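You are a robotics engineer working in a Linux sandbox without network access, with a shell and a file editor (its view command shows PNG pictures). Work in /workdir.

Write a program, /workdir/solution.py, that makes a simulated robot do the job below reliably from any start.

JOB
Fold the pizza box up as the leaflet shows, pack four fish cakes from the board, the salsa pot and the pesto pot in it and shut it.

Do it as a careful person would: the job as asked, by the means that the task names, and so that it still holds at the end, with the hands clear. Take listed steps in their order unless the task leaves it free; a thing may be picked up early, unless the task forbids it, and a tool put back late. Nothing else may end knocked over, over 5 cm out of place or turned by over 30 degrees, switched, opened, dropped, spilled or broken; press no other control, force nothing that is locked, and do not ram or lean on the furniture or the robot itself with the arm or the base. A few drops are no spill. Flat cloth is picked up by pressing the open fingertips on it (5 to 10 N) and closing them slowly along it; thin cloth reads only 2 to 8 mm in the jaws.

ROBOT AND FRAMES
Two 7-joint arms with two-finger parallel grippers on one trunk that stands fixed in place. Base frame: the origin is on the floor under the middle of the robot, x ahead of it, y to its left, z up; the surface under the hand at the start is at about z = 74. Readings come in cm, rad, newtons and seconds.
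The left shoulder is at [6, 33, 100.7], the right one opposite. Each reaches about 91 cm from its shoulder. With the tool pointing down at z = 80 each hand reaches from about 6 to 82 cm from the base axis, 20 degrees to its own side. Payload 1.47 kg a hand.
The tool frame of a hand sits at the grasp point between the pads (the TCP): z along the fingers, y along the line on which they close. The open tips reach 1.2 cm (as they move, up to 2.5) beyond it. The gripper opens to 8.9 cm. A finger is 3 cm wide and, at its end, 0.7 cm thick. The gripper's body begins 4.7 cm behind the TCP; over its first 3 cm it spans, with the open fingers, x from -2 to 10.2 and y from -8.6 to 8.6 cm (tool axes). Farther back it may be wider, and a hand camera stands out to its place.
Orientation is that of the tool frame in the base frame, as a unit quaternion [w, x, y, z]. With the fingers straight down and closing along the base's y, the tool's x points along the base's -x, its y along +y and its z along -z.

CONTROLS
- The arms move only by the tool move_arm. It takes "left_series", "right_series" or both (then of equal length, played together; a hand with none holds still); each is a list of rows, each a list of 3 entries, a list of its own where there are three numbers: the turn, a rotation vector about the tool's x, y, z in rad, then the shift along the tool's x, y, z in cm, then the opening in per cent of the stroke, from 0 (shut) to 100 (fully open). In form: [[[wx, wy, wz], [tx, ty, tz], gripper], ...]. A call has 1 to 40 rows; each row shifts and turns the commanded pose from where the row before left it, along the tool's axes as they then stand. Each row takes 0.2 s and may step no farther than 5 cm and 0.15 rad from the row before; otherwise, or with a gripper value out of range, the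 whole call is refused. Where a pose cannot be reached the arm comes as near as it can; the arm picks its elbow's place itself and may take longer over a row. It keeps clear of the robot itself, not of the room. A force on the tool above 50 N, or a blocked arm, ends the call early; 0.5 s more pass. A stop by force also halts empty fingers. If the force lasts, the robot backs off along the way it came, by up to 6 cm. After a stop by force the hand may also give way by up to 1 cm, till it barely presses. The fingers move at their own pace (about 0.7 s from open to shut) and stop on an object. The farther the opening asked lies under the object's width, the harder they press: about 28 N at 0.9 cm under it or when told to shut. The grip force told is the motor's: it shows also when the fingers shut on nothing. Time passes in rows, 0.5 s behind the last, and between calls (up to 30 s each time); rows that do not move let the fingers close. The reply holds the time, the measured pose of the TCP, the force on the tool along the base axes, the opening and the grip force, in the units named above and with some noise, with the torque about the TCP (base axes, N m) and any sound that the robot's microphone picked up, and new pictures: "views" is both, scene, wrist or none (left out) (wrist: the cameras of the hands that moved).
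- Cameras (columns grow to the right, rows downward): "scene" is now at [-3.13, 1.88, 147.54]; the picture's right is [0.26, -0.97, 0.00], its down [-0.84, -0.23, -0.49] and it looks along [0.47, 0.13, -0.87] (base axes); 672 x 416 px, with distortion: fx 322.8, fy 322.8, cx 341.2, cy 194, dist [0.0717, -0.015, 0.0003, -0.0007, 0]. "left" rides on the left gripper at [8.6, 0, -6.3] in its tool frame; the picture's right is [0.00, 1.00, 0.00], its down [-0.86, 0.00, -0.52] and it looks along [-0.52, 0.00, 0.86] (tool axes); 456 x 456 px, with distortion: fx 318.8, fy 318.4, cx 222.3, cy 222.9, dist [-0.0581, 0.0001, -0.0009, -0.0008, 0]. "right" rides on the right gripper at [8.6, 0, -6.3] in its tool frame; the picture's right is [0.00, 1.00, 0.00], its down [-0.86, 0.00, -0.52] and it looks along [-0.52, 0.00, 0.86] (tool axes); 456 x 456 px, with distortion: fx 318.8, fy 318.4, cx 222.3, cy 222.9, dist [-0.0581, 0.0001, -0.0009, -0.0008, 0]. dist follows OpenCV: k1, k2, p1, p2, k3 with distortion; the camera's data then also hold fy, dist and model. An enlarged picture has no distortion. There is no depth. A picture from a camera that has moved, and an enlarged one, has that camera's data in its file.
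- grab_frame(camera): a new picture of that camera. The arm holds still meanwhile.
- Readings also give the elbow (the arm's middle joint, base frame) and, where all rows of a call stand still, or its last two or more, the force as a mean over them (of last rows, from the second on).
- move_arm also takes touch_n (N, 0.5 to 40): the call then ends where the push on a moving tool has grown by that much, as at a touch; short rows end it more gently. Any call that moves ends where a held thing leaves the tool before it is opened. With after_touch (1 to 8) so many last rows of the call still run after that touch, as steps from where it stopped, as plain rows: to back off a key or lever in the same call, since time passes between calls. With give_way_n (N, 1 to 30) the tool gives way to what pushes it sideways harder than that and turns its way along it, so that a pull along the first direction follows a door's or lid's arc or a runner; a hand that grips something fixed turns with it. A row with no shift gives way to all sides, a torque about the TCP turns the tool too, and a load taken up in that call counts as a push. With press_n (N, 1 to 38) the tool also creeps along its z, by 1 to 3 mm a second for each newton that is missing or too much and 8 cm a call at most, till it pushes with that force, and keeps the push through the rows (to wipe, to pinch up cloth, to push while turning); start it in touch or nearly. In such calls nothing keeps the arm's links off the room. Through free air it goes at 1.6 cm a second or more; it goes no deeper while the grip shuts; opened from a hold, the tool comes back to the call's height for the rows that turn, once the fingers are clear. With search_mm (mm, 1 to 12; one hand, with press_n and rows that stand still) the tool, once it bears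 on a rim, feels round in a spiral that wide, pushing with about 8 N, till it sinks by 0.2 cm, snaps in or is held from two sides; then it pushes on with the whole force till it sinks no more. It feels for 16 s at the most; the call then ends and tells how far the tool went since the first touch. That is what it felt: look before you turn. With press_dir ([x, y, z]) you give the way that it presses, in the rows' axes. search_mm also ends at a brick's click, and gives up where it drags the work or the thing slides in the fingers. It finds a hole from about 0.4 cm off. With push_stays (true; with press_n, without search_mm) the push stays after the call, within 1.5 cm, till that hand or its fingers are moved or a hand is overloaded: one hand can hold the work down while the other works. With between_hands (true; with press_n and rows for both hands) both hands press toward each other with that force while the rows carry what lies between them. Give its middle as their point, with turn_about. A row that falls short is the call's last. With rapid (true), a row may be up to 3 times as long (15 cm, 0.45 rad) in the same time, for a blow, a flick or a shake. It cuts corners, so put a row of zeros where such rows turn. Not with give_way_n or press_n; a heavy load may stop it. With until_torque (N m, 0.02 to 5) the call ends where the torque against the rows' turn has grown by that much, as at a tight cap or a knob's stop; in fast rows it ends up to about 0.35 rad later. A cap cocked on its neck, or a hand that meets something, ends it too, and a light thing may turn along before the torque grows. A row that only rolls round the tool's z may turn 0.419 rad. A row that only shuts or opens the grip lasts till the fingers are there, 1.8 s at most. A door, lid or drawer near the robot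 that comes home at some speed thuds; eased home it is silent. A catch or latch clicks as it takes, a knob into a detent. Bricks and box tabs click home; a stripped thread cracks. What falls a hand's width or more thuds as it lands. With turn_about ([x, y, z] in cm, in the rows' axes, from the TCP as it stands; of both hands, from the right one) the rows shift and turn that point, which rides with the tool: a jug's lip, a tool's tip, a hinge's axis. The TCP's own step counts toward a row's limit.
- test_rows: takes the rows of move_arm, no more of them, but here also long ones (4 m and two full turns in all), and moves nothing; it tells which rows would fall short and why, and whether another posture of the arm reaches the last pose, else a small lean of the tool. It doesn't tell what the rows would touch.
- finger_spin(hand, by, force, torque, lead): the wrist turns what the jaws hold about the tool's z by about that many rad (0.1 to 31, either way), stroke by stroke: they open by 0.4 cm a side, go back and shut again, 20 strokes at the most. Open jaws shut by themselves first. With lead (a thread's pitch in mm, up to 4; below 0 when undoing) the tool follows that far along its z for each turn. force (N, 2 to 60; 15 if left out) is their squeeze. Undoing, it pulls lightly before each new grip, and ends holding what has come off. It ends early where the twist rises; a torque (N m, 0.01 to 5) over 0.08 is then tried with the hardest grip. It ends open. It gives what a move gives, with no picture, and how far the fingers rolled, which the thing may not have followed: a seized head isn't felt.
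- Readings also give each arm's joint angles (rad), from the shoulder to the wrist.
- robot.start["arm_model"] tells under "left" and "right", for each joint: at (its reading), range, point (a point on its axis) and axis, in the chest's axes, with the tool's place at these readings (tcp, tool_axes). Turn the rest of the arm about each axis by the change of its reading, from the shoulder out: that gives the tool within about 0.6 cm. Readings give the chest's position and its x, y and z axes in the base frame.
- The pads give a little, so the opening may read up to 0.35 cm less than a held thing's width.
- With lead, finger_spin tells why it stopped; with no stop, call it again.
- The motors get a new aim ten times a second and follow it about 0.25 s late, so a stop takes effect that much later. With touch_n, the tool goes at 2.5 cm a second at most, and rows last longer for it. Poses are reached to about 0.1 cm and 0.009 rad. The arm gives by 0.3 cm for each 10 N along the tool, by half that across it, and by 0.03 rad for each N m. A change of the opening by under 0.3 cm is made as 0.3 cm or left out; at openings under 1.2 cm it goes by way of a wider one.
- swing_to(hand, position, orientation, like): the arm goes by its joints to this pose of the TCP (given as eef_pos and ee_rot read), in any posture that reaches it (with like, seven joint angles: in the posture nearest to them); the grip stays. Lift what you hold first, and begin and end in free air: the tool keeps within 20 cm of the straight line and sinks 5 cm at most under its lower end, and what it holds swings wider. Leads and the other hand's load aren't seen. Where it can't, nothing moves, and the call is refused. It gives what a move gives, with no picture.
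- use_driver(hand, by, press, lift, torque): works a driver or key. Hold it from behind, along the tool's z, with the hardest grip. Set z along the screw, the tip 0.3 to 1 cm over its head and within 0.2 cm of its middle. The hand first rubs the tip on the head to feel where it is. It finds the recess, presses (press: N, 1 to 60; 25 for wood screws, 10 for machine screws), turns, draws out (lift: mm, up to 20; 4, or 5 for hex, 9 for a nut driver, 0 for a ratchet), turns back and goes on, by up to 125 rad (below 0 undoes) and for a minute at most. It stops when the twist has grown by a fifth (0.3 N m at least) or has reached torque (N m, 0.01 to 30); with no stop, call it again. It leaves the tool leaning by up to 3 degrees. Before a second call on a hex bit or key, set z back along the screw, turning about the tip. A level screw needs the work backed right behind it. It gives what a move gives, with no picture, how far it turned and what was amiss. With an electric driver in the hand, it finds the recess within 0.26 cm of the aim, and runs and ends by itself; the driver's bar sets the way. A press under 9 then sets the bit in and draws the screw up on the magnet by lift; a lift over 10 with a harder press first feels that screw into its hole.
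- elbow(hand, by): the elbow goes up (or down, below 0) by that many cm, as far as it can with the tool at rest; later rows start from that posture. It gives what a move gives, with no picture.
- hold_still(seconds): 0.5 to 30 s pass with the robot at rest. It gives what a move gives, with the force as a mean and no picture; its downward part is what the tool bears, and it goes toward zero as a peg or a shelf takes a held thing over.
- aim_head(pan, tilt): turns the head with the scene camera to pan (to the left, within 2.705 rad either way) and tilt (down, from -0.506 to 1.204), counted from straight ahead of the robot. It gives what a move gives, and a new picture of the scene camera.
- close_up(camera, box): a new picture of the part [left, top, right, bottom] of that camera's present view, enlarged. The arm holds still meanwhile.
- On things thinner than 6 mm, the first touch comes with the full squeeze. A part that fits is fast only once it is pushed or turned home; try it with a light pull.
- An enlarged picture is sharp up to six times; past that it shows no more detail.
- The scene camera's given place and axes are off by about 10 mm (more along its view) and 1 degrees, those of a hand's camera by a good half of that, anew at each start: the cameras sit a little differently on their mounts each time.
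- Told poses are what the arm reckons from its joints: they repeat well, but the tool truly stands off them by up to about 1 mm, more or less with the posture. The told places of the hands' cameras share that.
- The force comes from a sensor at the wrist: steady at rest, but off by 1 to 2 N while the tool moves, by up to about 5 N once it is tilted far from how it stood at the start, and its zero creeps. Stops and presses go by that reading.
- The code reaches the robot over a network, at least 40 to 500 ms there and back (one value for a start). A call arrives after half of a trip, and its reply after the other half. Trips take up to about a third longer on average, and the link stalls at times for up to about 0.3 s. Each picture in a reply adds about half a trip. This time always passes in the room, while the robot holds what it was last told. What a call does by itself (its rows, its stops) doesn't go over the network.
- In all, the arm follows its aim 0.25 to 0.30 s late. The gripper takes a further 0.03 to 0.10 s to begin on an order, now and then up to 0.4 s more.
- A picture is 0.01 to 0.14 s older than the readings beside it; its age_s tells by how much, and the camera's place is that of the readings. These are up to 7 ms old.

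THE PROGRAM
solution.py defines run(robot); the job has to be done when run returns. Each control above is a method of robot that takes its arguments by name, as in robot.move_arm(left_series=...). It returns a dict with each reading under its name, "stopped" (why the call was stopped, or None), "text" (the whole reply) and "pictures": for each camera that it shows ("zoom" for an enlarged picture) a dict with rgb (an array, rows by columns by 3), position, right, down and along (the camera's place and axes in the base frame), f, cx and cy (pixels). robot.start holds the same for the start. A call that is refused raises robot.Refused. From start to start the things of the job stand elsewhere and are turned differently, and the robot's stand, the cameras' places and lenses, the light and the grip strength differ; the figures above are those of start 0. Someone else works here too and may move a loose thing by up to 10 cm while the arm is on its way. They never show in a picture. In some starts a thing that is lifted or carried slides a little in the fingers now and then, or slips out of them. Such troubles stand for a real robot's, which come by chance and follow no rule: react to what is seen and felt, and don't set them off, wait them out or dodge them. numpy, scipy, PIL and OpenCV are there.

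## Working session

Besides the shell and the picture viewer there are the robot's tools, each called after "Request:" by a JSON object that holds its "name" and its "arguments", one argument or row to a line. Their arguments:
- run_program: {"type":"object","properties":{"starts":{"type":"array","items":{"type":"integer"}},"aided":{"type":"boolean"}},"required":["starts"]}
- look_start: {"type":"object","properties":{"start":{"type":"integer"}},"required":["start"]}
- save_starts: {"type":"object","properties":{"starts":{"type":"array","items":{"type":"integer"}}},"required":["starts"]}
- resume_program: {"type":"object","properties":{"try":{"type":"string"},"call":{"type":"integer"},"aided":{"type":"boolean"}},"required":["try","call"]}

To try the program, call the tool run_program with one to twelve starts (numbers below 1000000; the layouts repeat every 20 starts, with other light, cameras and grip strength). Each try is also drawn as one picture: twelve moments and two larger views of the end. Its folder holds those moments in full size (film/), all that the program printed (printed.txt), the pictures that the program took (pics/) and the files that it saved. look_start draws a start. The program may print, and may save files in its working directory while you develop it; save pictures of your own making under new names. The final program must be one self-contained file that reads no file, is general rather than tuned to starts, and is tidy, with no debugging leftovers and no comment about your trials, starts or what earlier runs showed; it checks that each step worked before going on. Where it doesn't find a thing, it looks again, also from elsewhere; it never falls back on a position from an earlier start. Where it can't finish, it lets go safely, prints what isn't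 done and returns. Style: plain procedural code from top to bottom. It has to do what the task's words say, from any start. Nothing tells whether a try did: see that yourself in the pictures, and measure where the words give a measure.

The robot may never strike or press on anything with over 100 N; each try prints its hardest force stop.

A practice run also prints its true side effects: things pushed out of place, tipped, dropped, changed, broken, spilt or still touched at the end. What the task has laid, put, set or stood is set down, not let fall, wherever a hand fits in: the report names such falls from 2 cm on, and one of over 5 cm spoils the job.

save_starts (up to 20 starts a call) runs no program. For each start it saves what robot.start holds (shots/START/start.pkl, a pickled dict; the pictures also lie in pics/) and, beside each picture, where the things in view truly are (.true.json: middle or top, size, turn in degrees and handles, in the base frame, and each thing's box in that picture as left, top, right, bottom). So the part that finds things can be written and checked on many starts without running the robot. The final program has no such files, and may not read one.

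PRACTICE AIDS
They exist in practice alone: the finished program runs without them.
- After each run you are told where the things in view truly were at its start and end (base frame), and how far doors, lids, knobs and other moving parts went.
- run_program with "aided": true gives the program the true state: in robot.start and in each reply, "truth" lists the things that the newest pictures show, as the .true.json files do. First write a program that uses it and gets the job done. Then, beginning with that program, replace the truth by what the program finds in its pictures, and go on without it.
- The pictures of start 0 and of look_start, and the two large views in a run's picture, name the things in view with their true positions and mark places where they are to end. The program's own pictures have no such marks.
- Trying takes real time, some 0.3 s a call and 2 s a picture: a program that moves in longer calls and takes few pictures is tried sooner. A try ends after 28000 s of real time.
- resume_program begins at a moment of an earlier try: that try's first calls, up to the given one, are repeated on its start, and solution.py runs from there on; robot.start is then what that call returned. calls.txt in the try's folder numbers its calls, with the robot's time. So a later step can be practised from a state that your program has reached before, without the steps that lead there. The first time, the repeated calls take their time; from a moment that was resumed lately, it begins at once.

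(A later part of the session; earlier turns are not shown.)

```bash
cd /workdir && ls && wc -l src/*.py && cat src/core.py
```

```text
__pycache__
b.sh
base.py
build.py
c.sh
col.py
e1.py
kin.py
lib.py
mont.py
off.py
old
ov.py
pics
r.sh
reach.py
runs
shots
solution.py
src
start0
t1.py
vt.py
vt2.py
vt3.py
x.py
  261 src/core.py
  127 src/dev.py
  315 src/fold.py
  117 src/lid.py
   31 src/main.py
   81 src/pack.py
  315 src/vision.py
 1247 total
import re

import cv2
import numpy as np
from scipy.optimize import least_squares
from scipy.spatial.transform import Rotation

HANDS = ('left', 'right')
STROKE = 8.89                       # the jaws' full opening
FINGER = 3.2                        # a finger's width
SHOULDER = {'left': (6.0, 33.0), 'right': (6.0, -33.0)}
CHEST = 100.7                       # the shoulders' height
GIVE = np.array([0.05, 0.05, 0.035])   # cm by which an arm yields to each newton
OWN = {'left': 1, 'right': -1}      # the side (in y) on which each arm stands

# The box frame has its origin on the table under the middle of the box's floor,
# Y toward the front wall (the robot's left) and X toward the far side wall.
HALF = 9.65                         # middle of the floor to the creases round it
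WALL = 4.85                         # height of a wall
CARD = 0.3
BOARD = 1.2                         # the board's thickness
CAKE = 'fish cake'
CONTENTS = [CAKE] * 4 + ['salsa pot', 'pesto pot']

now = {}                            # the robot, its last reply, the commanded poses, the box frame


class Trouble(Exception):
    """A step did not work, and trying again has not helped."""


# ---------------------------------------------------------------- frames and poses

def vec(*values):
    return np.array(values, float)


def turn(axis, degrees):
    return Rotation.from_euler(axis, degrees, degrees=True).as_matrix()


def cos(degrees):
    return np.cos(np.radians(degrees))


def sin(degrees):
    return np.sin(np.radians(degrees))


def wrap(degrees, period=360):
    return (degrees + period / 2) % period - period / 2


def set_box(x, y, yaw):
    now['box'] = vec(x, y, yaw)


def to_world(points, box=None):
    x, y, yaw = now['box'] if box is None else box
    return np.asarray(points, float) @ turn('z', yaw).T + vec(x, y, now['table'])


def to_box(points, box=None):
    x, y, yaw = now['box'] if box is None else box
    return (np.asarray(points, float) - vec(x, y, now['table'])) @ turn('z', yaw)


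def tool(camera, lean_x=0, lean_y=0):
    """Fingers down, the hand camera toward the bearing `camera`, the wrist leaning toward +X and +Y."""
    return turn('y', lean_x) @ turn('x', -lean_y) @ turn('z', camera) @ np.diag([1.0, -1.0, -1.0])


def facing(hand, lean_x=0, lean=0):
    """Jaws across the box, the camera toward the lid, the wrist leaning toward the arm's own side."""
    return tool(-90, lean_x, lean * OWN[hand])


def tip_depth(width):
    """How far the fingertips stand beyond the TCP at this opening."""
    return 1.2 + 5.5 * (np.sqrt(1 - (width / 11 - 0.16) ** 2) - 0.7615)


def tip_offset(axes, width, finger):
    """Tool coordinates of the lowest point of the pad that lies toward `finger` (None: between the pads)."""
    side = 0 if finger is None else np.sign(axes[:, 1] @ np.asarray(finger, float))
    return vec(0, side * width / 2, tip_depth(width))


def at(point, axes, width=0.0, finger=None, rear=0, box=None):
    """The waypoint that puts the end of a pad at `point`; all given in the box frame.

    With `rear` the wrist leans back from the camera by that angle, and a corner of the pad takes its end's place."""
    offset = tip_offset(axes, width, finger)
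    axes = turn('z', (now['box'] if box is None else box)[2]) @ axes
    leant = axes @ turn('y', rear)
    return to_world(point, box) - FINGER / 2 * sin(rear) * axes[:, 2] - leant @ offset, leant, width


def least_rear(hand, *waypoints, least=0):
    """The least `rear` that brings these waypoints well within the arm's reach."""
    def stretch(position, axes):
        arm = vec(*SHOULDER[hand], CHEST) - position + 24.7 * axes[:, 2]
        return np.hypot(np.linalg.norm(np.cross(arm, axes[:, 2])) - 7.6, arm @ axes[:, 2])

    for rear in range(least, 45, 3):
        if all(stretch(position, axes @ turn('y', rear)) < 62.5 for position, axes, _ in waypoints):
            return rear
    return 45


def other(hand):
    return 'left' if hand == 'right' else 'right'


def measured(hand):
    w, x, y, z = now['reply'][hand + '_ee_rot']
    return np.array(now['reply'][hand + '_eef_pos'], float), Rotation.from_quat([x, y, z, w]).as_matrix()


def opening(hand):
    return now['reply'][hand + '_grip_width']


def tip(hand):
    """The point between the ends of the pads, in the box frame."""
    position, axes = measured(hand)
    return to_box(position + axes[:, 2] * tip_depth(min(opening(hand), STROKE)))


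def beyond(hand, waypoint):
    """How far a hand stands from a waypoint, along the box's axes."""
    return to_box(measured(hand)[0]) - to_box(waypoint[0])


def force(hand):
    """The force on a hand, along the box's axes."""
    reply = now['reply']
    return turn('z', -now['box'][2]) @ np.array(reply.get(hand + '_mean force', reply[hand + '_contact_force']))


def shifted(hand, by, width=None):
    """The commanded pose of a hand, shifted along the box's axes."""
    position, axes, held = now[hand]
    return position + turn('z', now['box'][2]) @ np.asarray(by, float), axes, held if width is None else width


# ---------------------------------------------------------------- moving the arms

def call(control, **arguments):
    reply = getattr(now['robot'], control)(**arguments)
    if 'left_eef_pos' in reply:
        now['reply'] = reply
    now['clicks'] += sum(line.count('click') for line in reply['text'].splitlines() if line.startswith('heard'))
    return reply


def take_measured(hand):
    now[hand] = (*measured(hand), now[hand][2])


def stations(start, waypoints, step, swing):
    """The poses, one for each row, that lead from `start` through the waypoints."""
    poses = []
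    for (position, axes, width), (new_position, new_axes, new_width) in zip([start] + waypoints, waypoints):
        rotation = Rotation.from_matrix(axes.T @ new_axes).as_rotvec()
        shift = new_position - position
        count = int(np.ceil(max(1, np.linalg.norm(shift) / step, np.linalg.norm(rotation) / swing) - 1e-6))
        poses += [(position + shift * t, axes @ Rotation.from_rotvec(rotation * t).as_matrix(),
                   width + (new_width - width) * t) for t in np.arange(1, count + 1) / count]
    return poses


def rows_of(start, poses):
    return [[Rotation.from_matrix(axes.T @ new_axes).as_rotvec().tolist(),
             (axes.T @ (new_position - position)).tolist(), float(np.clip(width / STROKE * 100, 0, 100))]
            for (position, axes, _), (new_position, new_axes, width) in zip([start] + poses, poses)]


def move(ways, step=4.0, swing=0.14, settle=0, carrying=False, **options):
    """Takes each hand in `ways` through its waypoints. False if a touch, or the loss of a load, ended the way."""
    while ways:
        poses = {hand: stations(now[hand], way, step, swing) for hand, way in ways.items()}
        count = max(len(series) for series in poses.values()) + settle
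        poses = {hand: series + series[-1:] * (count - len(series)) for hand, series in poses.items()}
        done, settle = min(count, 40), 0
        reply = call('move_arm', **{hand + '_series': rows_of(now[hand], series[:done])
                                    for hand, series in poses.items()}, **options)
        for hand, series in poses.items():
            now[hand] = series[done - 1]
        if reply['stopped'] or 'short by' in reply['text']:
            still = {hand: now[hand] for hand in HANDS if hand not in ways}
            for hand in HANDS if reply['stopped'] else ways:
                take_measured(hand)
            why = reply['stopped'] or 'a pose is out of reach'
            slipped = 'left the tool' in why
            if not slipped and not (reply['stopped'] and 'touch_n' in options):
                raise Trouble(why)
            # A stop also takes the push out of a hand that stood still.
            move({hand: [pose] for hand, pose in still.items() if np.linalg.norm(pose[0] - now[hand][0]) > 0.3}, step=0.5, settle=1)
            if carrying or not slipped:
                return False
            done = min(int(re.search(r'row (\d+)', why).group(1)) if 'row' in why else done, count - 1)
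        ways = {hand: series[done:] for hand, series in poses.items() if done < count}
    return True


def bear(wanted, within=2.5, tries=5):
    """Shifts hands that touch something until the force on each is as wanted (None: any, along that axis)."""
    gain, before = dict.fromkeys(wanted, 1.0), {}
    for attempt in range(tries + 1):
        excess = {hand: np.nan_to_num(force(hand) - np.array(newtons, float)) for hand, newtons in wanted.items()}
        if all(np.linalg.norm(newtons) < within for newtons in excess.values()):
            return True
        for hand, last in before.items():
            if np.linalg.norm(last) > within:
                gain[hand] = np.clip(gain[hand] / max(1 - excess[hand] @ last / (last @ last), 0.3), 0.7, 1.8)
        if attempt < tries:
            move({hand: [shifted(hand, newtons * GIVE * gain[hand])] for hand, newtons in excess.items()},
                 step=0.5, settle=2)
        before = excess
    return False


def travel(goals, **options):
    """Takes the hands straight to their goals together, each wrist rolling the way that its joint allows."""
    def bearing(vector):
        return np.degrees(np.arctan2(vector[1], vector[0]))

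    def lean_and_roll(axes):
        axis = np.cross((0, 0, -1), axes[:, 2])
        lean = axis / max(np.linalg.norm(axis), 1e-9) * np.arccos(np.clip(-axes[2, 2], -1, 1))
        return lean, bearing(Rotation.from_rotvec(-lean).apply(axes[:, 0]))

    plans, count = {}, 1
    for hand, (position, axes, width) in goals.items():
        (lean, roll), (new_lean, new_roll) = lean_and_roll(now[hand][1]), lean_and_roll(axes)
        swept = wrap(bearing(position[:2] - SHOULDER[hand]) - bearing(now[hand][0][:2] - SHOULDER[hand]))
        joint = OWN[hand] * np.degrees(now['reply'][hand + '_joint angles'][6])
        by = wrap(joint + new_roll - roll - swept) - joint + swept
        plans[hand] = lean, new_lean, roll, by
        turned = np.radians(abs(by)) + np.linalg.norm(new_lean - lean)
        count = max(count, int(turned / 0.145) + 1, int(np.linalg.norm(position - now[hand][0]) / 4.5) + 1)
    ways = {hand: [(now[hand][0] + (goals[hand][0] - now[hand][0]) * t,
                    Rotation.from_rotvec(lean + (new_lean - lean) * t).as_matrix() @ tool(roll + by * t),
                    goals[hand][2]) for t in np.arange(1, count + 1) / count]
            for hand, (lean, new_lean, roll, by) in plans.items()}
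    return move(ways, step=4.9, swing=0.149, **options)


def rise(height, *hands):
    """Takes the hands straight up until their fingertips are at least `height` over the table."""
    ways = {hand: [shifted(hand, (0, 0, height - tip(hand)[2]))] for hand in hands if tip(hand)[2] < height - 0.5}
    move(ways, step=4.9)


def begin(robot):
    now.update(robot=robot, reply=robot.start, table=74.0, box=vec(0, 0, 0), folds={}, clicks=0, white={},
               mounts={camera: np.zeros(6) for camera in HANDS + ('scene',)})
    for hand in HANDS:
        now[hand] = (*measured(hand), min(opening(hand), STROKE))
```

```bash
cd /workdir && cat src/fold.py
```

```text
# ---------------------------------------------------------------- laying the blank out

def gap_to(polygon, points):
    """The least distance of the points from a polygon; below 0 where one lies inside."""
    contour = np.asarray(polygon, np.float32)
    return min(-cv2.pointPolygonTest(contour, (float(point[0]), float(point[1])), True) for point in points)


def clear_of_board(box, corners, gap):
    """The place `box`, shifted to the right until the area round these corners keeps `gap` from the board."""
    box = vec(*box)
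    hull = cv2.convexHull(np.asarray(corners, np.float32)[:, :2].copy())[:, 0]
    hull = np.column_stack([hull, np.zeros(len(hull))])
    while min(gap_to(now['board'], to_world(hull, box)), gap_to(to_world(hull, box)[:, :2], now['board'])) < gap:
        box[1] -= 0.5
    return box


def blank_place():
    """Square to the robot, near the table's edge, with room for a finger between the blank and the board."""
    corners = np.concatenate(slabs({}) + [vec((-2, 22.5, 0), (2, 22.5, 0))])
    return clear_of_board((max(now['edge'] + 17.5, 36), -14, 0), corners, 1.8)


def look_round(view):
    """Notes the board and the table's edge where the view shows them. True if both are known."""
    for name, found in (('board', find_board(view)), ('edge', find_table_edge(view))):
        if found is not None:
            now[name] = found
    return 'board' in now and 'edge' in now


def survey():
    """With the hands out of the way, finds the blank, the board and the table's edge."""
    travel({hand: (vec(36, 49 * OWN[hand] - 3, now['table'] + 26), tool(-90), STROKE) for hand in HANDS})
    for pan, tilt in ((0.0, 1.0), (0.25, 0.9), (-0.25, 1.1)):
        view = now['scene'] = view_of(call('aim_head', pan=pan, tilt=tilt)['pictures']['scene'], 'scene')
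        box, _, mounts, hits = fit_box([view], {}, rough_box(view, {}, vec(45, -15, 0), 35, 90), cameras=['scene'])
        if share(hits) > 0.7:
            now.update(box=box, mounts=mounts)
            if look_round(view):
                return
    raise Trouble('the blank, the board or the edge of the table was not found')


def press_down(spots, newtons, beside=None):
    """Presses shut fingers on the card at each hand's (x, y, axes), with a look at the box before and after.

    `beside` is a point and axes at which the other hand waits. Returns a function that gives a hand's pose."""
    def pose(hand, height, box=None):
        x, y, axes = spots[hand]
        touch = CARD + FINGER / 2 * abs(axes[2, 0]) + 0.6 * abs(axes[2, 1])
        return at((x, y, touch + height), axes, rear=rears.get(hand, 0), box=box)

    def in_place():
        look()
        return all(np.linalg.norm(beyond(hand, pose(hand, 0))[:2]) < 1.5 for hand in spots)

    for attempt in range(5):
        rears = {}
        rears = {hand: least_rear(hand, pose(hand, 0), pose(hand, 8)) for hand in spots}
        goals = {hand: pose(hand, 8) for hand in spots}
        for hand in set(HANDS) - set(spots) if beside else ():
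            goals[hand] = at(*beside, rear=least_rear(hand, at(*beside)))
        travel(goals)
        if not in_place():
            continue
        heights = (4.5, 1.5, 0.6, 0.1, -0.3, -0.15 - 0.02 * newtons)
        move({hand: [pose(hand, height) for height in heights] for hand in spots}, settle=2)
        if bear({hand: (0, 0, newtons) for hand in spots}, within=5) and in_place():
            return pose
        rise(9, *spots)
    raise Trouble('the card could not be held down')


def drag_blank():
    """Slides the flat blank to its place under the fingertips of both hands."""
    pose = press_down({'left': (0, 10, facing('left', 0, 18)), 'right': (2, -28, facing('right', 0, 18))}, 15)
    depth = {hand: now[hand][0][2] - pose(hand, 0)[0][2] for hand in HANDS}
    start, goal, corners = now['box'], blank_place(), np.concatenate(slabs({}))
    away = start - 1.5 * np.append(turn('z', start[2])[:2, 1], 0)
    count = int(max(np.linalg.norm((goal - away)[:2]) / 1.2, abs(goal[2] - away[2]) / 3)) + 2
    places = [start] + [clear_of_board(box, corners, 0.8) for box in np.linspace(away, goal, count)]
    move({hand: [pose(hand, depth[hand], box) for box in places] for hand in HANDS}, step=1.6, settle=2)
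    set_box(*goal)
    rise(9, *HANDS)


def calibrate():
    """Learns how the three cameras sit on their mounts, from views of the flat blank."""
    for attempt in range(3):
        hover = (0, 12, 22), facing('left')
        travel({'left': at(*hover, STROKE, rear=least_rear('left', at(*hover), least=21)),
                'right': at((0, -28, 24), facing('right'), STROKE)}, settle=2)
        look()
        views = [snap('left'), snap('right')]
        for point, camera in (((0, 7, 24), -90), ((2, -10, 24), 0), ((0, 0, 24), 90)):
            travel({'left': at((0, 38, 24), facing('left', 0, 18), STROKE), 'right': at(point, tool(camera), STROKE)}, settle=2)
            views.append(snap('right'))
        travel({'right': at((0, -34, 22), facing('right', 0, 18), STROKE)}, settle=2)
        views.append(enlarged(to_world(np.concatenate(slabs({}))), 4))
        box, _, mounts, hits = fit_box(views, {}, now['box'], cameras=list(now['mounts']))
        if share(hits) > 0.8:
            now.update(box=box, mounts=mounts)
            return look_round(snap('scene'))
    raise Trouble('the views of the blank do not agree')


def lay_out():
    survey()
    drag_blank()
    calibrate()
    for attempt in range(3):
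        x, y, yaw = now['box'] - blank_place()
        if -0.8 < x < 2 and -2 < y < 1 and abs(yaw) < 3:
            return
        drag_blank()
        look()
    raise Trouble('the blank would not slide into place')


# ---------------------------------------------------------------- folding the tray

def hold(hand, x, y, lean_x, lean=18, beside=None):
    """Holds the card down with shut fingers until that hand is moved again."""
    press_down({hand: (x, y, facing(hand, lean_x, lean))}, 31, beside)


def fold_panel(hand, name, wide, along, over):
    """Lifts a flat panel by its edge, folds it to `over` degrees and lets the crease set. The other hand holds."""
    out = vec(*PANELS[name][2], 0)
    hinge, jaws, rear = vec(*PANELS[name][1], 0) @ out, min(wide + 2.3, STROKE), 0

    def pose(reach, z, tilt=4.5, width=jaws):
        axes = facing(hand, out[0] * tilt) if out[0] else tool(0, 0, out[1] * tilt)
        return at(out * (hinge + reach) + along * np.abs(out[[1, 0, 2]]) + vec(0, 0, z), axes, width, out, rear)

    def arc(angle, radius, width=jaws):
        return pose(radius * cos(angle) + 0.15 * sin(angle), radius * sin(angle) - 0.15 * min(cos(angle), 0), 11, width)

    def loaded(newton_cm):
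        return force(hand) @ out > newton_cm / wide

    rear = least_rear(hand, pose(wide + 1, 8), pose(wide, 0), arc(over, wide, 2.5))
    travel({hand: pose(wide + 1, 8)})
    stroke = 1.85
    for push in range(14, 21):
        # One pad, just clear of the table, presses on the card's edge and takes it up by friction.
        move({hand: [pose(wide + 1, z) for z in (4, 2, 0.7, 0.2, -0.1)]}, settle=2)
        bear({hand: (None, None, 4.5)}, within=1.8)
        move({hand: [shifted(hand, -out * x) for x in (0.5, 0.9, 1.2, stroke)]}, settle=2)
        if force(hand) @ out < 3.5:
            move({hand: [pose(wide + 1, 1.5)]})
            stroke += 0.25
            continue
        bear({hand: [push * x if x else None for x in out[:2]] + [2], other(hand): (None, None, 33)}, within=3)
        hinge += beyond(hand, pose(wide, 0)) @ out
        reach = wide - beyond(hand, now[hand]) @ out
        move({hand: [pose(reach * cos(a) + 0.15 * sin(a), np.interp(a, (12, 36), (reach, wide - 0.4)) * sin(a))
                     for a in (12 / wide, 28 / wide, 12, 17, 23, 29, 36, 43)]}, settle=2)
        cracked = loaded(16)
        move({hand: [pose(0.87 * wide + 0.8, 0.5 * wide + 0.4), pose(wide + 1, 1.5)]})
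        if cracked:
            # The edge now stays a little off the table, and the fingertip gets under it.
            move({hand: [pose(wide + x, z, 11) for x, z in ((1, 1), (1, 0.25), (1, 0.2), (0.3, 0.2), (-0.1, 0.2), (-0.3, 0.25))]
                  + [arc(a, wide * r) for a, r in ((11, 0.9), (19, 0.87), (28, 0.83), (38, 0.79))]}, settle=2)
            if loaded(4):
                break
            move({hand: [arc(38, wide + 1)]})
    else:
        raise Trouble(f'the {name} would not come up')
    way = ((49, 0.76, 5.5), (61, 0.74, 5), (75, 0.72, 4), (90, 0.72, 3))
    move({hand: [arc(a, wide * r, width) for a, r, width in way if a <= over]}, settle=2)
    if not loaded(6):
        raise Trouble(f'the {name} slid off the finger')
    if over > 90:
        way, held = [arc(a, wide * 0.76 - 0.1, 2.5) for a in np.linspace(90, over, 7)[1:]], tip(other(hand))
        move({hand: way}, settle=2)
        for _ in range(2):
            move({hand: [shifted(hand, tip(other(hand)) - held - beyond(hand, way[-1]))]}, step=0.5, settle=6)
    call('hold_still', seconds=4)
    back = [(130, 3), (110, 4), (90, 5), (60, jaws), (40, jaws), (25, jaws)]
    move({hand: [arc(a, wide * 0.78, width) for a, width in back if over / 3 < a < over] + [pose(wide + 1, 4), pose(wide + 1, 8)]})
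    now['folds'][name] = 0.59 * over if over > 90 else 0.35 * over


def fold_ear(hand, side, end, seconds=0, lean_x=0):
    """Sweeps an ear (end +1: front, -1: back) inward with one finger, while the other comes to back its side wall."""
    rear = 0

    def outer(x, z=0.7):
        return at((side * x, end * 13, z), facing(hand, side * 10), 5.5, (side, 0, 0), rear)

    def pose(x, y, width, z=2.0):
        return at((side * x, end * y, z), facing(hand, lean_x), width, (-side, 0, 0), rear)

    rear = least_rear(hand, outer(13, 8), outer(13), pose(12, 13, 0), pose(7.2, 7.2, 5))
    travel({hand: outer(13, 8)})
    move({hand: [outer(13, 1.5), outer(12.5), outer(11)]}, settle=1)
    # The first push is made at the ear's foot: higher up, it would lean the wall in and jam the ear on the card below.
    for attempt in range(3):
        if move({hand: [outer(7)]}, step=0.5, touch_n=7):
            break
        move({hand: [outer(11), outer(15), outer(18 + attempt, 2), outer(11)]}, step=1.5, settle=1)
    else:
        raise Trouble(f'the {ear(side, end)} is jammed')
    move({hand: [outer(9), outer(9, 6.5), pose(12, 13, 0, 6.5)]})
    sweep = ((12, 13, 0), (10, 13, 1), (7.6, 12.3, 4), (7.2, 10.8, 5), (7.2, 8.5, 5), (7.6, 7.2, 4.4))
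    move({hand: [pose(*point) for point in sweep]}, step=1.6)
    move({hand: [pose(9.8 - width, 7.2, width) for width in (2.6, 2.2)]}, settle=3)
    if seconds:
        call('hold_still', seconds=seconds)
    move({hand: [pose(9.8 - width, 7.2, width) for width in (2.8, 3.6, 4.4, 5.2, 6, 6.8, 6.8)] + [pose(3, 7.2, 6.8, 9)]})
    now['folds'][ear(side, end)] = 83


def fold_sides():
    for side, hand in ((1, 'right'), (-1, 'left')):
        along = 1.5 * OWN[hand]
        hold(other(hand), -4 * side, -along, -12 * side, beside=((12.5 * side, along, 9), facing(hand)))
        fold_panel(hand, SIDES[side] + ' side', WALL, along, 146)
        now['folds'].update({ear(side, end): -14 for end in (1, -1)})
        rise(9, other(hand))


def fold_front_ears():
    hold('right', 0, -5.5, 0, beside=((-14, 14, 10), facing('left')))
    fold_ear('left', -1, 1)
    fold_ear('left', 1, 1)


def fold_front_wall():
    rise(9, 'right')
    hold('right', 0, -2, 0, 24, beside=((0, 18, 10), tool(0)))
    fold_panel('left', 'front wall', 9.95, 0, 66)


def crease_wall_top():
    """Pinches the upright inner wall and bends the crease below it against the table, so that it rolls easily."""
    rear = 0

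    def outer(y, z, lean, width):
        return at((0, HALF + y, z), tool(0, 0, lean), width, (0, 1, 0), rear)

    def pinch(wall, lean, width=0.0):
        crease = vec(0, HALF + (WALL - 0.2) * cos(wall), CARD / 2 + WALL * sin(wall))
        return at(crease + 1.05 * vec(0, sin(lean), cos(lean)), tool(0, 0, lean), width, rear=rear)

    look()
    rear = least_rear('left', pinch(0, -15), pinch(90, 0))
    way = [outer(*point) for point in ((11, 8, 10, 6), (10.6, 3.5, 10, 6), (8, 4, 15, 5), (5, 5.6, 20, 4), (2.5, 6.6, 12, 3))]
    move({'left': way + [pinch(88, 2, width) for width in (2, 0.9, 0)]}, step=1.5, settle=3)
    move({'left': [pinch(wall, 0) for wall in range(80, -1, -10)] + [pinch(0, lean) for lean in (-5, -10, -15)]}, step=1, settle=2)
    call('hold_still', seconds=4)
    move({'left': [pinch(0, -12), pinch(15, -5), pinch(15, 0, 4), pinch(15, 0, 6), outer(8.5, 9, 5, 7)]}, step=1)


def roll_inner_wall():
    """One finger backs the front wall while the other rolls the inner wall over it; a press sets the tabs."""
    rear, clicks = 0, now['clicks']

    def pose(y, z, lean=0, width=0):
        return at((0, HALF + y, z), tool(0, 0, lean), width, (0, 1, 0), rear)

    def follow(points, **options):
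        move({'left': [pose(*point) for point in points]}, **options)

    crease_wall_top()
    rear = least_rear('left', pose(0.2, 1, 0, 2.6), pose(1.2, 7, 0, 3))
    for attempt in range(4):
        follow([(8.5, 9, 45, 7), (8.5, 4, 45, 7)])
        follow([(6, 1.6, 42, 7), (4.5, 1.3, 42, 7), (3.9, 2.5, 44, 7), (3, 3.5, 46, 7), (1.8, 4.3, 48, 7), (0.3, 4.6, 52, 7)],
               step=1, settle=2)
        follow([(0.3, 4.6, 52, 4.4)] * 2 + [(0.2, 3.1, 48, 4.4), (0.2, 2.2, 46, 4.9), (0.2, 1.6, 42, 5.05)], step=0.5, settle=2)
        follow([(0.2, 1.7, 28, 4.4), (0.2, 1.7, 14, 3.8), (0.2, 1.5, 3, 3.2), (0.2, 0.9, 0, 2.9)], step=0.5, settle=2)
        for squeeze in range(3):
            # The jaws rise while the tabs slide over the floor, and sink when these reach their slots.
            follow([(0.2, 1.1, 0, 2.3), (0.2, 1.3, 0, 1.9), (0.2, 1.6, 0, 1.5)], step=0.25, settle=3)
            follow([(0.2, 1, 0, 1.5), (-0.35, 0.6 + 0.5 * squeeze)], step=0.25, settle=4)
            if opening('left') < 1.15:
                break
            follow([(0.6, 1.7, 0, 2.1), (0.4, 1.4, 0, 2.4), (0.3, 0.9, 0, 2.5)], step=0.4, settle=1)
        follow([(1.2, 1.2, 0, 3)] * 3)
        follow([(1.2, 7, 0, 3), (-0.4, 7), (-0.4, 6)])
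        follow([(-0.4, 4.5 - 0.15 * attempt)], step=0.4, settle=3)
        follow([(-0.4, 10)])
        if now['clicks'] >= clicks + 2:
            now['folds'].update(dict.fromkeys(LOCKED, 90))
            return
    raise Trouble('the tabs did not click into their slots')


def fold_back_ears():
    """The left hand takes the tray by its front wall, slides it nearer and holds it while the right hand folds."""
    rear = 0

    def pose(z, width, box=None):
        return at((0, HALF - 0.35, z), tool(0), width, rear=rear, box=box)

    look()
    corners = vec((10.5, 10.5), (-10.5, 10.5), (-14, -37), (14, -37), (-3, 15), (3, 15))
    goal = clear_of_board((max(now['edge'] + 16, 37), -6, 0), corners, 1)
    rear = least_rear('left', pose(2.2, 0), pose(9, 4))
    travel({'left': pose(9, 4)})
    move({'left': [pose(2.2, 4), pose(2.2, 0.9)]})
    move({'left': [(*now['left'][:2], 0)]}, settle=2)
    if opening('left') < 0.4:
        raise Trouble('the front wall is not between the fingers')
    rise(9, 'right')
    move({'left': [(*pose(2.2, 0.9, goal)[:2], 0)]}, step=1.5, swing=0.05, settle=2)
    set_box(*goal)
    look()
    fold_ear('right', 1, -1, 3)
    fold_ear('right', -1, -1, 3, 12)
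```

```bash
cd /workdir && cat src/lid.py src/pack.py src/main.py src/dev.py
```

```text
# ---------------------------------------------------------------- folding the lid

def tipped(point, angle):
    """A point of the tray when that is tipped up by `angle` about the back crease."""
    pivot = vec(0, -HALF, CARD / 2)
    return pivot + turn('x', angle) @ (np.asarray(point, float) - pivot)


def fold_back_wall():
    """With the lid held flat, tips the tray up until the back wall stands square to its floor."""
    face, rear = HALF + 0.6, 0

    def pose(angle, outward):
        return at(tipped((0, face + outward, 3.6), angle), tool(0, 0, np.interp(angle, (0, 90), (42, 15))), rear=rear)

    hold('right', 2.5, -24, 25)
    move({'left': [(*now['left'][:2], 4)] * 3})
    rise(10, 'left')
    look()
    rear = least_rear('left', pose(90, 0), pose(60, 0))
    travel({'left': at((0, face + 3, 10), tool(0, 0, 42), rear=rear)})
    move({'left': [pose(0, 2.5), pose(0, 0.5)]})
    move({'left': [pose(0, -0.3)]}, step=0.5, settle=2)
    if not bear({'left': (None, 8, None)}, within=2):
        raise Trouble('the finger does not bear on the front wall')
    face += beyond('left', pose(0, 0))[1]
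    move({'left': [pose(a, -0.35) for a in (3, 8, 15, 22, 30, 38, 45, 52, 60, 68, 75, 80, 85, 90)]}, step=1.5, settle=2)
    call('hold_still', seconds=5)
    move({'left': [pose(a, -0.3) for a in (82, 75, 68, 60, 52, 45, 38)]}, step=1.5, settle=2)
    move({'left': [pose(38, 0.4), pose(38, 4)]}, step=0.7, settle=2)
    now['folds']['floor'] = 35
    move({'left': [shifted('left', (0, 0, 3))]})


def set_tray_down():
    """The right hand takes the lid by its far wing and lets it rise until the tray stands on the table."""
    def pose(angle, width, back=0.0):
        axes = turn('x', -angle) @ tool(-90, 0, -15)
        return at(tipped((9.0, -21.5, 1.9), -angle) - axes[:, 2] * back, axes, width)

    travel({'right': pose(0, 4, 7)})
    move({'right': [pose(0, 4), pose(0, 0.9)]})
    move({'right': [(*now['right'][:2], 0)]}, settle=2)
    move({'left': [shifted('left', by) for by in ((0, 0, 5), (0, 4, 14), (0, 12, 20))]})
    travel({'left': at((0, 18, 22), facing('left', 0, 18))})
    move({'right': [pose(a, 0) for a in (5, 10, 16, 22, 28, 34, 39)]}, step=1.2, settle=2)
    move({'right': [(*now['right'][:2], 3.5)] * 3})
    move({'right': [pose(39, 3.5, 8)]})
    move({'right': [shifted('right', (0, -15, 8))]})
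    del now['folds']['floor']
    now['folds']['back wall'] = 38


def fold_wings_and_flap():
    travel({'left': at((-10, -6, 19), facing('left', -3, 10), 4)})
    look()
    fold_panel('left', 'near wing', 3.98, -24, 158)
    hold('left', -3, -22, -16, 28)
    rise(9, 'right')
    fold_panel('right', 'far wing', 3.98, -23.5, 158)
    move({'right': [shifted('right', (0, -10, 1))]})
    fold_panel('right', 'flap', 4.0, -1, 97)
    look()
    set_tray_down()


# ---------------------------------------------------------------- shutting the box

def lid_point(lid, radius, off):
    """A point `off` over the middle plane of the lid, when that is turned by `lid` degrees from upright."""
    return vec(0, -HALF, 4.95) + radius * vec(0, sin(lid), cos(lid)) + off * vec(0, -cos(lid), sin(lid))


def shut_lid():
    """The right hand folds the lid over and backs the box; the left tucks the flap in and presses the lid home."""
    def front(y, z, lean=50):
        return at((0, y, z), tool(0, 0, lean))

    def on_flap(lid, flap, lean, off=0.0):
        point = lid_point(lid, 18.35, 0) + 2.5 * vec(0, sin(lid + flap), cos(lid + flap))
        point[1] -= np.interp(flap, (57, 80, 100), (0, 0.5, 0.7))
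        return at(point + (0.2 + off) * vec(0, -cos(lid + flap), sin(lid + flap)), tool(0, 0, lean))

    def behind(point, lean, width=0.0):
        return at(point, tool(0, 0, -lean), width, (0, 1, 0))

    def astride(lid):
        """One fingertip on the lid, the other on the back wall."""
        top = lid_point(lid, 7.3 + (lid - 68) * 0.035, 0.2)
        return behind(top, np.degrees(np.arccos((top[1] + 9.85) / 8.3)), 8.3)

    rise(12, 'left')
    travel({'left': front(16, 12), 'right': behind((0, -42, 24), 50)})
    look()
    travel({'left': front(14, 10), 'right': behind((0, -42, 14), 50)})
    move({'left': [front(13, 4), front(10.3, 4)], 'right': [behind((0, -38, 3.2), 55)]}, step=3)
    move({'right': [behind((0, -23, 3.2), 58)]})
    move({'right': [behind(tipped((0, -HALF - 12, -0.4), -a), 62) for a in (35, 50, 62, 74, 83, 90)]}, step=1.5, settle=2)
    move({'right': [behind(lid_point(a, 7.3, 0.3), np.interp(a, (0, 30, 68), (62, 55, 18)))
                    for a in (8, 16, 24, 32, 40, 48, 56, 62, 68)]}, step=1, swing=0.08, settle=2)
    move({'right': [behind(lid_point(68, 7.3, 0.2), 17, width) for width in (1.5, 3, 4.5, 6, 7.2, 8.3, 8.3)] + [astride(68)]},
         swing=0.07, settle=2)
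    move({'left': [front(15, 5), front(15, 12), on_flap(68, 57, 50, 2)]})
    move({'left': [on_flap(68, flap, 55) for flap in (60, 75, 88, 100)]}, step=0.5, settle=2)
    move({'left': [on_flap(lid, 100, 58) for lid in (72, 76, 79)]}, step=0.5, settle=2)
    move({'right': [astride(77), astride(81)]}, step=0.6, swing=0.06, settle=2)
    move({'left': [shifted('left', (0, 2, 0.5))]}, step=0.6, settle=2)
    move({'left': [front(11, 10, 35), front(6, 10, 30), front(6, 7.5, 30)]})
    move({'left': [front(6, 5.25, 30)]}, step=0.4, settle=2)
    call('hold_still', seconds=5)
    move({'right': [shifted('right', (0, -0.5, 1.5)), shifted('right', (0, -4, 8))]}, step=1)
    move({'left': [front(6, 7, 30)]}, step=1)
    move({'left': [front(20, 18, 30)], 'right': [shifted('right', (0, -12, 6))]})
    now['folds'].update(dict.fromkeys(('back wall', 'lid', 'flap', 'far wing', 'near wing', 'far back ear', 'near back ear'), 90))
    look()


# ---------------------------------------------------------------- packing

SLOTS = [vec(x, y) for y in (-5.65, -0.3, 5.05) for x in (3.7, -3.7)]


def item_pose(place, height, width, rear):
    """The left hand round an item whose foot is `height` over the table at `place` (base frame)."""
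    return at((*to_box((*place, 0))[:2], height + 0.35), facing('left'), width, rear=rear)


def look_down(kind, place):
    """Where the item near `place` is, seen by the left hand's camera from straight above it; None if it is gone."""
    for attempt in range(3):
        position, axes, width = item_pose(place, 6, 6.6, 21)
        position[:2] += place - (position + axes @ (8.6, 0, -6.3))[:2]
        travel({'left': (position, axes, width)}, settle=2)
        spots = [spot for seen, spot, _ in find_items(snap('left'), place, 8) if seen == kind]
        spot = min(spots, key=lambda spot: np.linalg.norm(spot - place), default=None)
        if spot is None or np.linalg.norm(spot - place) < 1.3:
            return spot
        place = spot


def all_items():
    """The items in and round the box and on the board, seen from the head."""
    travel({'left': at((0, 42, 22), facing('left', 0, 18), 6.6)})
    corners = np.concatenate([to_world(slabs({})[0])[:, :2], now['board']])
    view = enlarged(np.column_stack([corners, np.full(len(corners), now['table'])]), 8)
    return find_items(view, (corners.min(axis=0) + corners.max(axis=0)) / 2, 40)


def in_tray(place):
    return np.abs(to_box((*place, 0))[:2]).max() < HALF


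def pack_item(kind, place, slot):
    """Takes an item to its slot, low all the way. False if it was not found, not gripped or lost."""
    place, goal = look_down(kind, place), to_world((*slot, 0))[:2]
    if place is None:
        return False
    foot = CARD if in_tray(place) else BOARD if gap_to(now['board'], [place]) < 0 else 0
    grip = 4.45 if kind == CAKE else 4.8
    rear = least_rear('left', item_pose(place, 6, grip, 0), item_pose(goal, 6, grip, 0), least=15)

    def pose(spot, height, width=grip):
        return item_pose(spot, height, width, rear)

    move({'left': [pose(place, 5.5, 6.6), pose(place, foot + 0.8, 6.6), pose(place, foot, 6.6)]}, step=3)
    move({'left': [pose(place, foot, 5.3), pose(place, foot)]}, settle=3)
    if now['reply']['left_finger_force'] < 0.8:
        move({'left': [pose(place, foot, 6.6)] * 2 + [pose(place, 6, 6.6)]})
        return False
    line = np.linspace(place, goal, int(np.linalg.norm(goal - place) / 1.5) + 2)
    out = np.abs(to_box(np.column_stack([line, np.zeros(len(line))]))[:, :2]).max(axis=1)
    heights = np.interp(out, (4, 5.2, 14.5, 18), (1.5, 5.9, 5.9, BOARD + 0.9))
    heights[np.argmin(out):] = heights.min(where=out == out.min(), initial=5.9)
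    way = [pose(spot, height) for spot, height in zip(line, heights)] + [pose(goal, 1.1), pose(goal, 0.6), pose(goal, CARD)]
    if not move({'left': way}, step=2, settle=2, carrying=True):
        rise(7, 'left')
        return False
    move({'left': [pose(goal, CARD, 5.6)]}, settle=2)
    move({'left': [pose(goal, 6, 5.6)]})
    return True


def pack():
    look()
    for attempt in range(8):
        items = all_items()
        look()
        packed = [to_box((*place, 0))[:2] for _, place, _ in items if in_tray(place)]
        if len(packed) == len(CONTENTS):
            return
        free = [slot for slot in SLOTS if all(np.linalg.norm(slot - spot) > 3.5 for spot in packed)]
        waiting = sorted((item for item in items if not in_tray(item[1])), key=lambda item: np.linalg.norm(item[1] - now['box'][:2]))
        for (kind, place, _), slot in zip(waiting, free):
            if not pack_item(kind, place, slot):
                break
    raise Trouble('not everything is in the box')


# ---------------------------------------------------------------- the job

STEPS = [('lay the blank out', lay_out), ('fold the side walls up', fold_sides), ('fold the front ears in', fold_front_ears),
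         ('fold the front wall up', fold_front_wall), ('roll the inner wall into its slots', roll_inner_wall),
         ('fold the back ears in', fold_back_ears), ('fold the back wall up', fold_back_wall),
         ('fold the wings and the flap in', fold_wings_and_flap), ('pack the box', pack), ('shut the box', shut_lid)]


def let_go():
    """Opens whatever grips and takes both hands up and apart, clear of the work."""
    try:
        for hand in HANDS:
            take_measured(hand)
        move({hand: [(*now[hand][:2], min(opening(hand) + 1.2, STROKE))] * 3 for hand in HANDS})
        move({hand: [shifted(hand, (0, 0, 6)), shifted(hand, (0, 10 * OWN[hand], 16))] for hand in HANDS}, step=2)
    except (Trouble, now['robot'].Refused) as trouble:
        print(f'The hands could not be raised: {trouble}')


def run(robot):
    begin(robot)
    for number, (_, step) in enumerate(STEPS):
        try:
            step()
        except (Trouble, robot.Refused) as trouble:
            let_go()
            print(f'Stopped: {trouble}. Not done:', '; '.join(words for words, _ in STEPS[number:]))
            return
    print('The box is folded, packed and shut.')


# ---------------------------------------------------------------- DEV
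import sys as _sys, pickle as _pickle, base64 as _b64, traceback as _tb
LOG = open('log.txt', 'w'); BRIEF = open('brief.txt', 'w')
DEV = {'n': 0, 'T': {}, 'A': {}, 'truth': []}
def fm(v, d=1): return '[' + ' '.join('%.*f' % (d, x) for x in np.ravel(v)) + ']'
def say(*a, loud=False):
    print(*a, file=BRIEF, flush=True)
    if loud: print(*a)
def note(r):
    for t in r.get('truth') or []:
        DEV['T'][t['name'].replace('pizza box ', '')] = t
        if 'now' in t: DEV['A'][''.join(w[0] for w in t['name'].split()[2:])] = t['now']
    if r.get('truth'): DEV['truth'] = r['truth']
def angles(every=False):
    A = DEV['A']; old = DEV.setdefault('shown', {})
    out = ' '.join('%s=%.0f' % (k, v) for k, v in sorted(A.items()) if abs(v - (0 if every else old.get(k, 0))) > 1.5)
    old.update({k: v for k, v in A.items() if abs(v - old.get(k, 0)) > 1.5})
    return out
def box_error():
    t = DEV['T'].get('pizza box')
    if not t: return ''
    return 'box%s' % fm([*to_box(t['centre'])[:2], wrap(t['yaw'] - 180 - now['box'][2])], 2) + (' tilt%.0f' % t['tilt'] if t.get('tilt', 0) > 1 else '')
def where():
    f = _sys._getframe(1); names = []
    while f:
        n = f.f_code.co_name
        if n not in ('call', 'move', 'where', 'run', '<lambda>', 'wrapped', 'follow', 'dev_look', 'dev_move', 'dev_call', 'travel') and f.f_code.co_filename == _FILE: names.append('%s:%d' % (n, f.f_lineno))
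        f = f.f_back
    return '<'.join(names[:2])
_FILE = _sys._getframe().f_code.co_filename
_call = call
def dev_call(control, **k):
    r = _call(control, **k); DEV['n'] += 1; note(r)
    print('#', DEV['n'], control, {a: b for a, b in k.items() if 'series' not in a}, {a: len(b) for a, b in k.items() if 'series' in a}, file=LOG); print(r['text'], file=LOG, flush=True)
    if 'left_eef_pos' in r:
        hs = [h for h in HANDS if h + '_series' in k] or HANDS
        say(DEV['n'], 't%.0f' % r['time'], where(), *['%s%s F%s w%.1f g%.1f' % (h[0].upper(), fm(tip(h)), fm(force(h)), opening(h), r[h + '_finger_force']) for h in hs], angles())
    for l in r['text'].split('\n'):
        if 'short by' in l or 'heard' in l or ('stopped' in l and 'touch_n' not in k): say('  !', DEV['n'], where(), l[:150], loud='click' not in l and 'left the tool' not in l)
    return r
call = dev_call
_fit = fit_box
def fit_box(views, folds, box, loose=(), cameras=()):
    f = _fit(views, folds, box, loose, cameras); DEV['fit'] = f
    DEV['pics'] = DEV.get('pics', 0) + 1
    try:
        ims = []
        for v in views:
            im = np.clip(v['rgb'] * 200 * (1 - 0.3 * v['hidden'][..., None]), 0, 255).astype(np.uint8).copy()
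            m = f[2][v['camera']]; smp, n, sc, e = match_outline(v, f[1], f[0], m, 0.3)
            if len(smp):
                px = project(v, to_world(sample_points(np.concatenate(slabs(f[1])), smp), f[0]), m)[0]
                for p, q, k in zip(px, e, sc): cv2.circle(im, (int(p[0] + .5), int(p[1] + .5)), 1, (0, 255, 0) if np.linalg.norm(p - q) / k < 0.22 else (255, 0, 0), -1)
            ims.append(cv2.resize(im, (int(im.shape[1] * 416 / im.shape[0]), 416)))
        cv2.imwrite('fit%04d.jpg' % DEV['n'], np.concatenate(ims, 1)[..., ::-1])
    except Exception as e: say('draw', e)
    keep = now['box']; now['box'] = f[0]
    say('   fit', DEV['n'], where(), fm(f[0]), 'share %.2f/%d' % (share(f[3]), sum(map(len, f[3].values()))), box_error(), ' '.join('%s=%.0f(%d/%d)' % (''.join(w[0] for w in n.split()), f[1][n], f[3][n].sum(), len(f[3][n])) for n in loose))
    now['box'] = keep
    return f
_items = find_items
def find_items(view, middle, reach):
    it = _items(view, middle, reach)
    def err(k, p):
        c = [p - t['centre'][:2] for t in DEV['truth'] if t['name'] == k]
        return fm(min(c, key=np.linalg.norm), 2) if c else ''
    say('   items', DEV['n'], *['%s%s a%.1f e%s' % (k[0], fm(to_box((*p, 0))[:2]), a, err(k, p)) for k, p, a in it])
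    return it
def hand_boxes(w):
    d = tip_depth(w); k = 5.3 + 3.3 * w / 8.89; B = []
    for s in (1, -1):
        for (y0, y1, z0, z1) in ((w / 2, w / 2 + .6, d - .9, d), (w / 2, w / 2 + 1.33, d - 4.05, d - .9), (w / 2, (w / 2 + 1.33 + k) / 2, d - 5.2, d - 3.6), (w / 4, k, -7.0, d - 5.2)):
            B.append(((-1.6, min(s * y0, s * y1), z0), (1.6, max(s * y0, s * y1), z1)))
    B += [((-2.2, -5.2, -7.7), (2.2, 5.2, -4.9)), ((-3.7, -5.2, -15), (3.7, 5.2, -7.7)), ((-6, -1.5, -12.5), (-3.3, 1.5, -8)), ((3, -.7, -10), (8, .7, -7)), ((7, -1.7, -9.5), (10.4, 1.7, -5)), ((-4.5, -4.5, -27), (4.5, 4.5, -15))]
    return np.array(B)
_G = np.array([(a, b, c) for a in np.linspace(0, 1, 4) for b in np.linspace(0, 1, 4) for c in np.linspace(0, 1, 4) if {a, b, c} & {0, 1}])
def hand_points(wp):
    B = hand_boxes(wp[2]); return (B[:, None, 0] + _G[None] * (B[:, None, 1] - B[:, None, 0])).reshape(-1, 3) @ wp[1].T + wp[0]
def sdist(P, wp):
    B = hand_boxes(wp[2]); q = ((P - wp[0]) @ wp[1])[:, None]
    e = np.maximum(B[None, :, 0] - q, q - B[None, :, 1]); return np.linalg.norm(np.maximum(e, 0), axis=2) + np.minimum(e.max(2), 0)
def clear(a, b):
    if np.linalg.norm(a[0] - b[0]) > 30: return 20
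    return min(sdist(hand_points(a), b).min(), sdist(hand_points(b), a).min())
_move = move
def dev_move(ways, **k):
    if ways:
        n = max(len(w) for w in ways.values()); worst = 99
        for i in sorted(set(list(range(0, n, max(1, n // 5))) + [n - 1])):
            worst = min(worst, clear(*[ways[h][min(i, len(ways[h]) - 1)] if h in ways else now[h] for h in HANDS]))
        if worst < 0.8: say('  ! hands %.1f apart in call %d' % (worst, DEV['n'] + 1), where())
    return _move(ways, **k)
move = dev_move
def shot(point, size=16):
    enlarged(to_world([point]), size)
def wrap_step(number, step):
    def wrapped():
        state = {k: v for k, v in now.items() if k not in ('robot', 'reply')}
        if 'scene' in state: state['scene'] = {k: v for k, v in state['scene'].items() if np.size(v) < 50}
        _pickle.dump((DEV['n'], state, DEV['A']), open('state%d.pkl' % number, 'wb'))
        say('== step', number, step.__name__, 'call', DEV['n'])
        try: step()
        except Exception:
            say('FAILED at', DEV['n'], step.__name__, box_error(), angles(True), loud=True); say(_tb.format_exc()[-700:])
            if 'scene' in now: shot((0, -8, 3), 22)
            raise
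        say('== done', number, 't%.0f' % now['reply']['time'], fm(now['box']), box_error(), angles(True))
        if number == STOP: raise SystemExit
    return wrapped
RESUME, FIRST, STOP, AT = None, 0, 99, None
#SETTINGS
STEPS = [(w, wrap_step(i, s)) for i, (w, s) in enumerate(STEPS)][FIRST:]
_begin = begin
def begin(robot):
    _begin(robot); note(robot.start)
    if RESUME:
        DEV['n'], state, A = _pickle.loads(_b64.b64decode(RESUME)); now.update(state); DEV['A'] = dict(A, **DEV['A'])
        if AT:
            DEV['n'] = AT
            for h in HANDS: now[h] = (*measured(h), min(opening(h), STROKE))
_run = run
def run(robot):
    try: _run(robot)
    except SystemExit: pass
    print('t%.0f' % now['reply']['time'], DEV['n'], angles(True))
```

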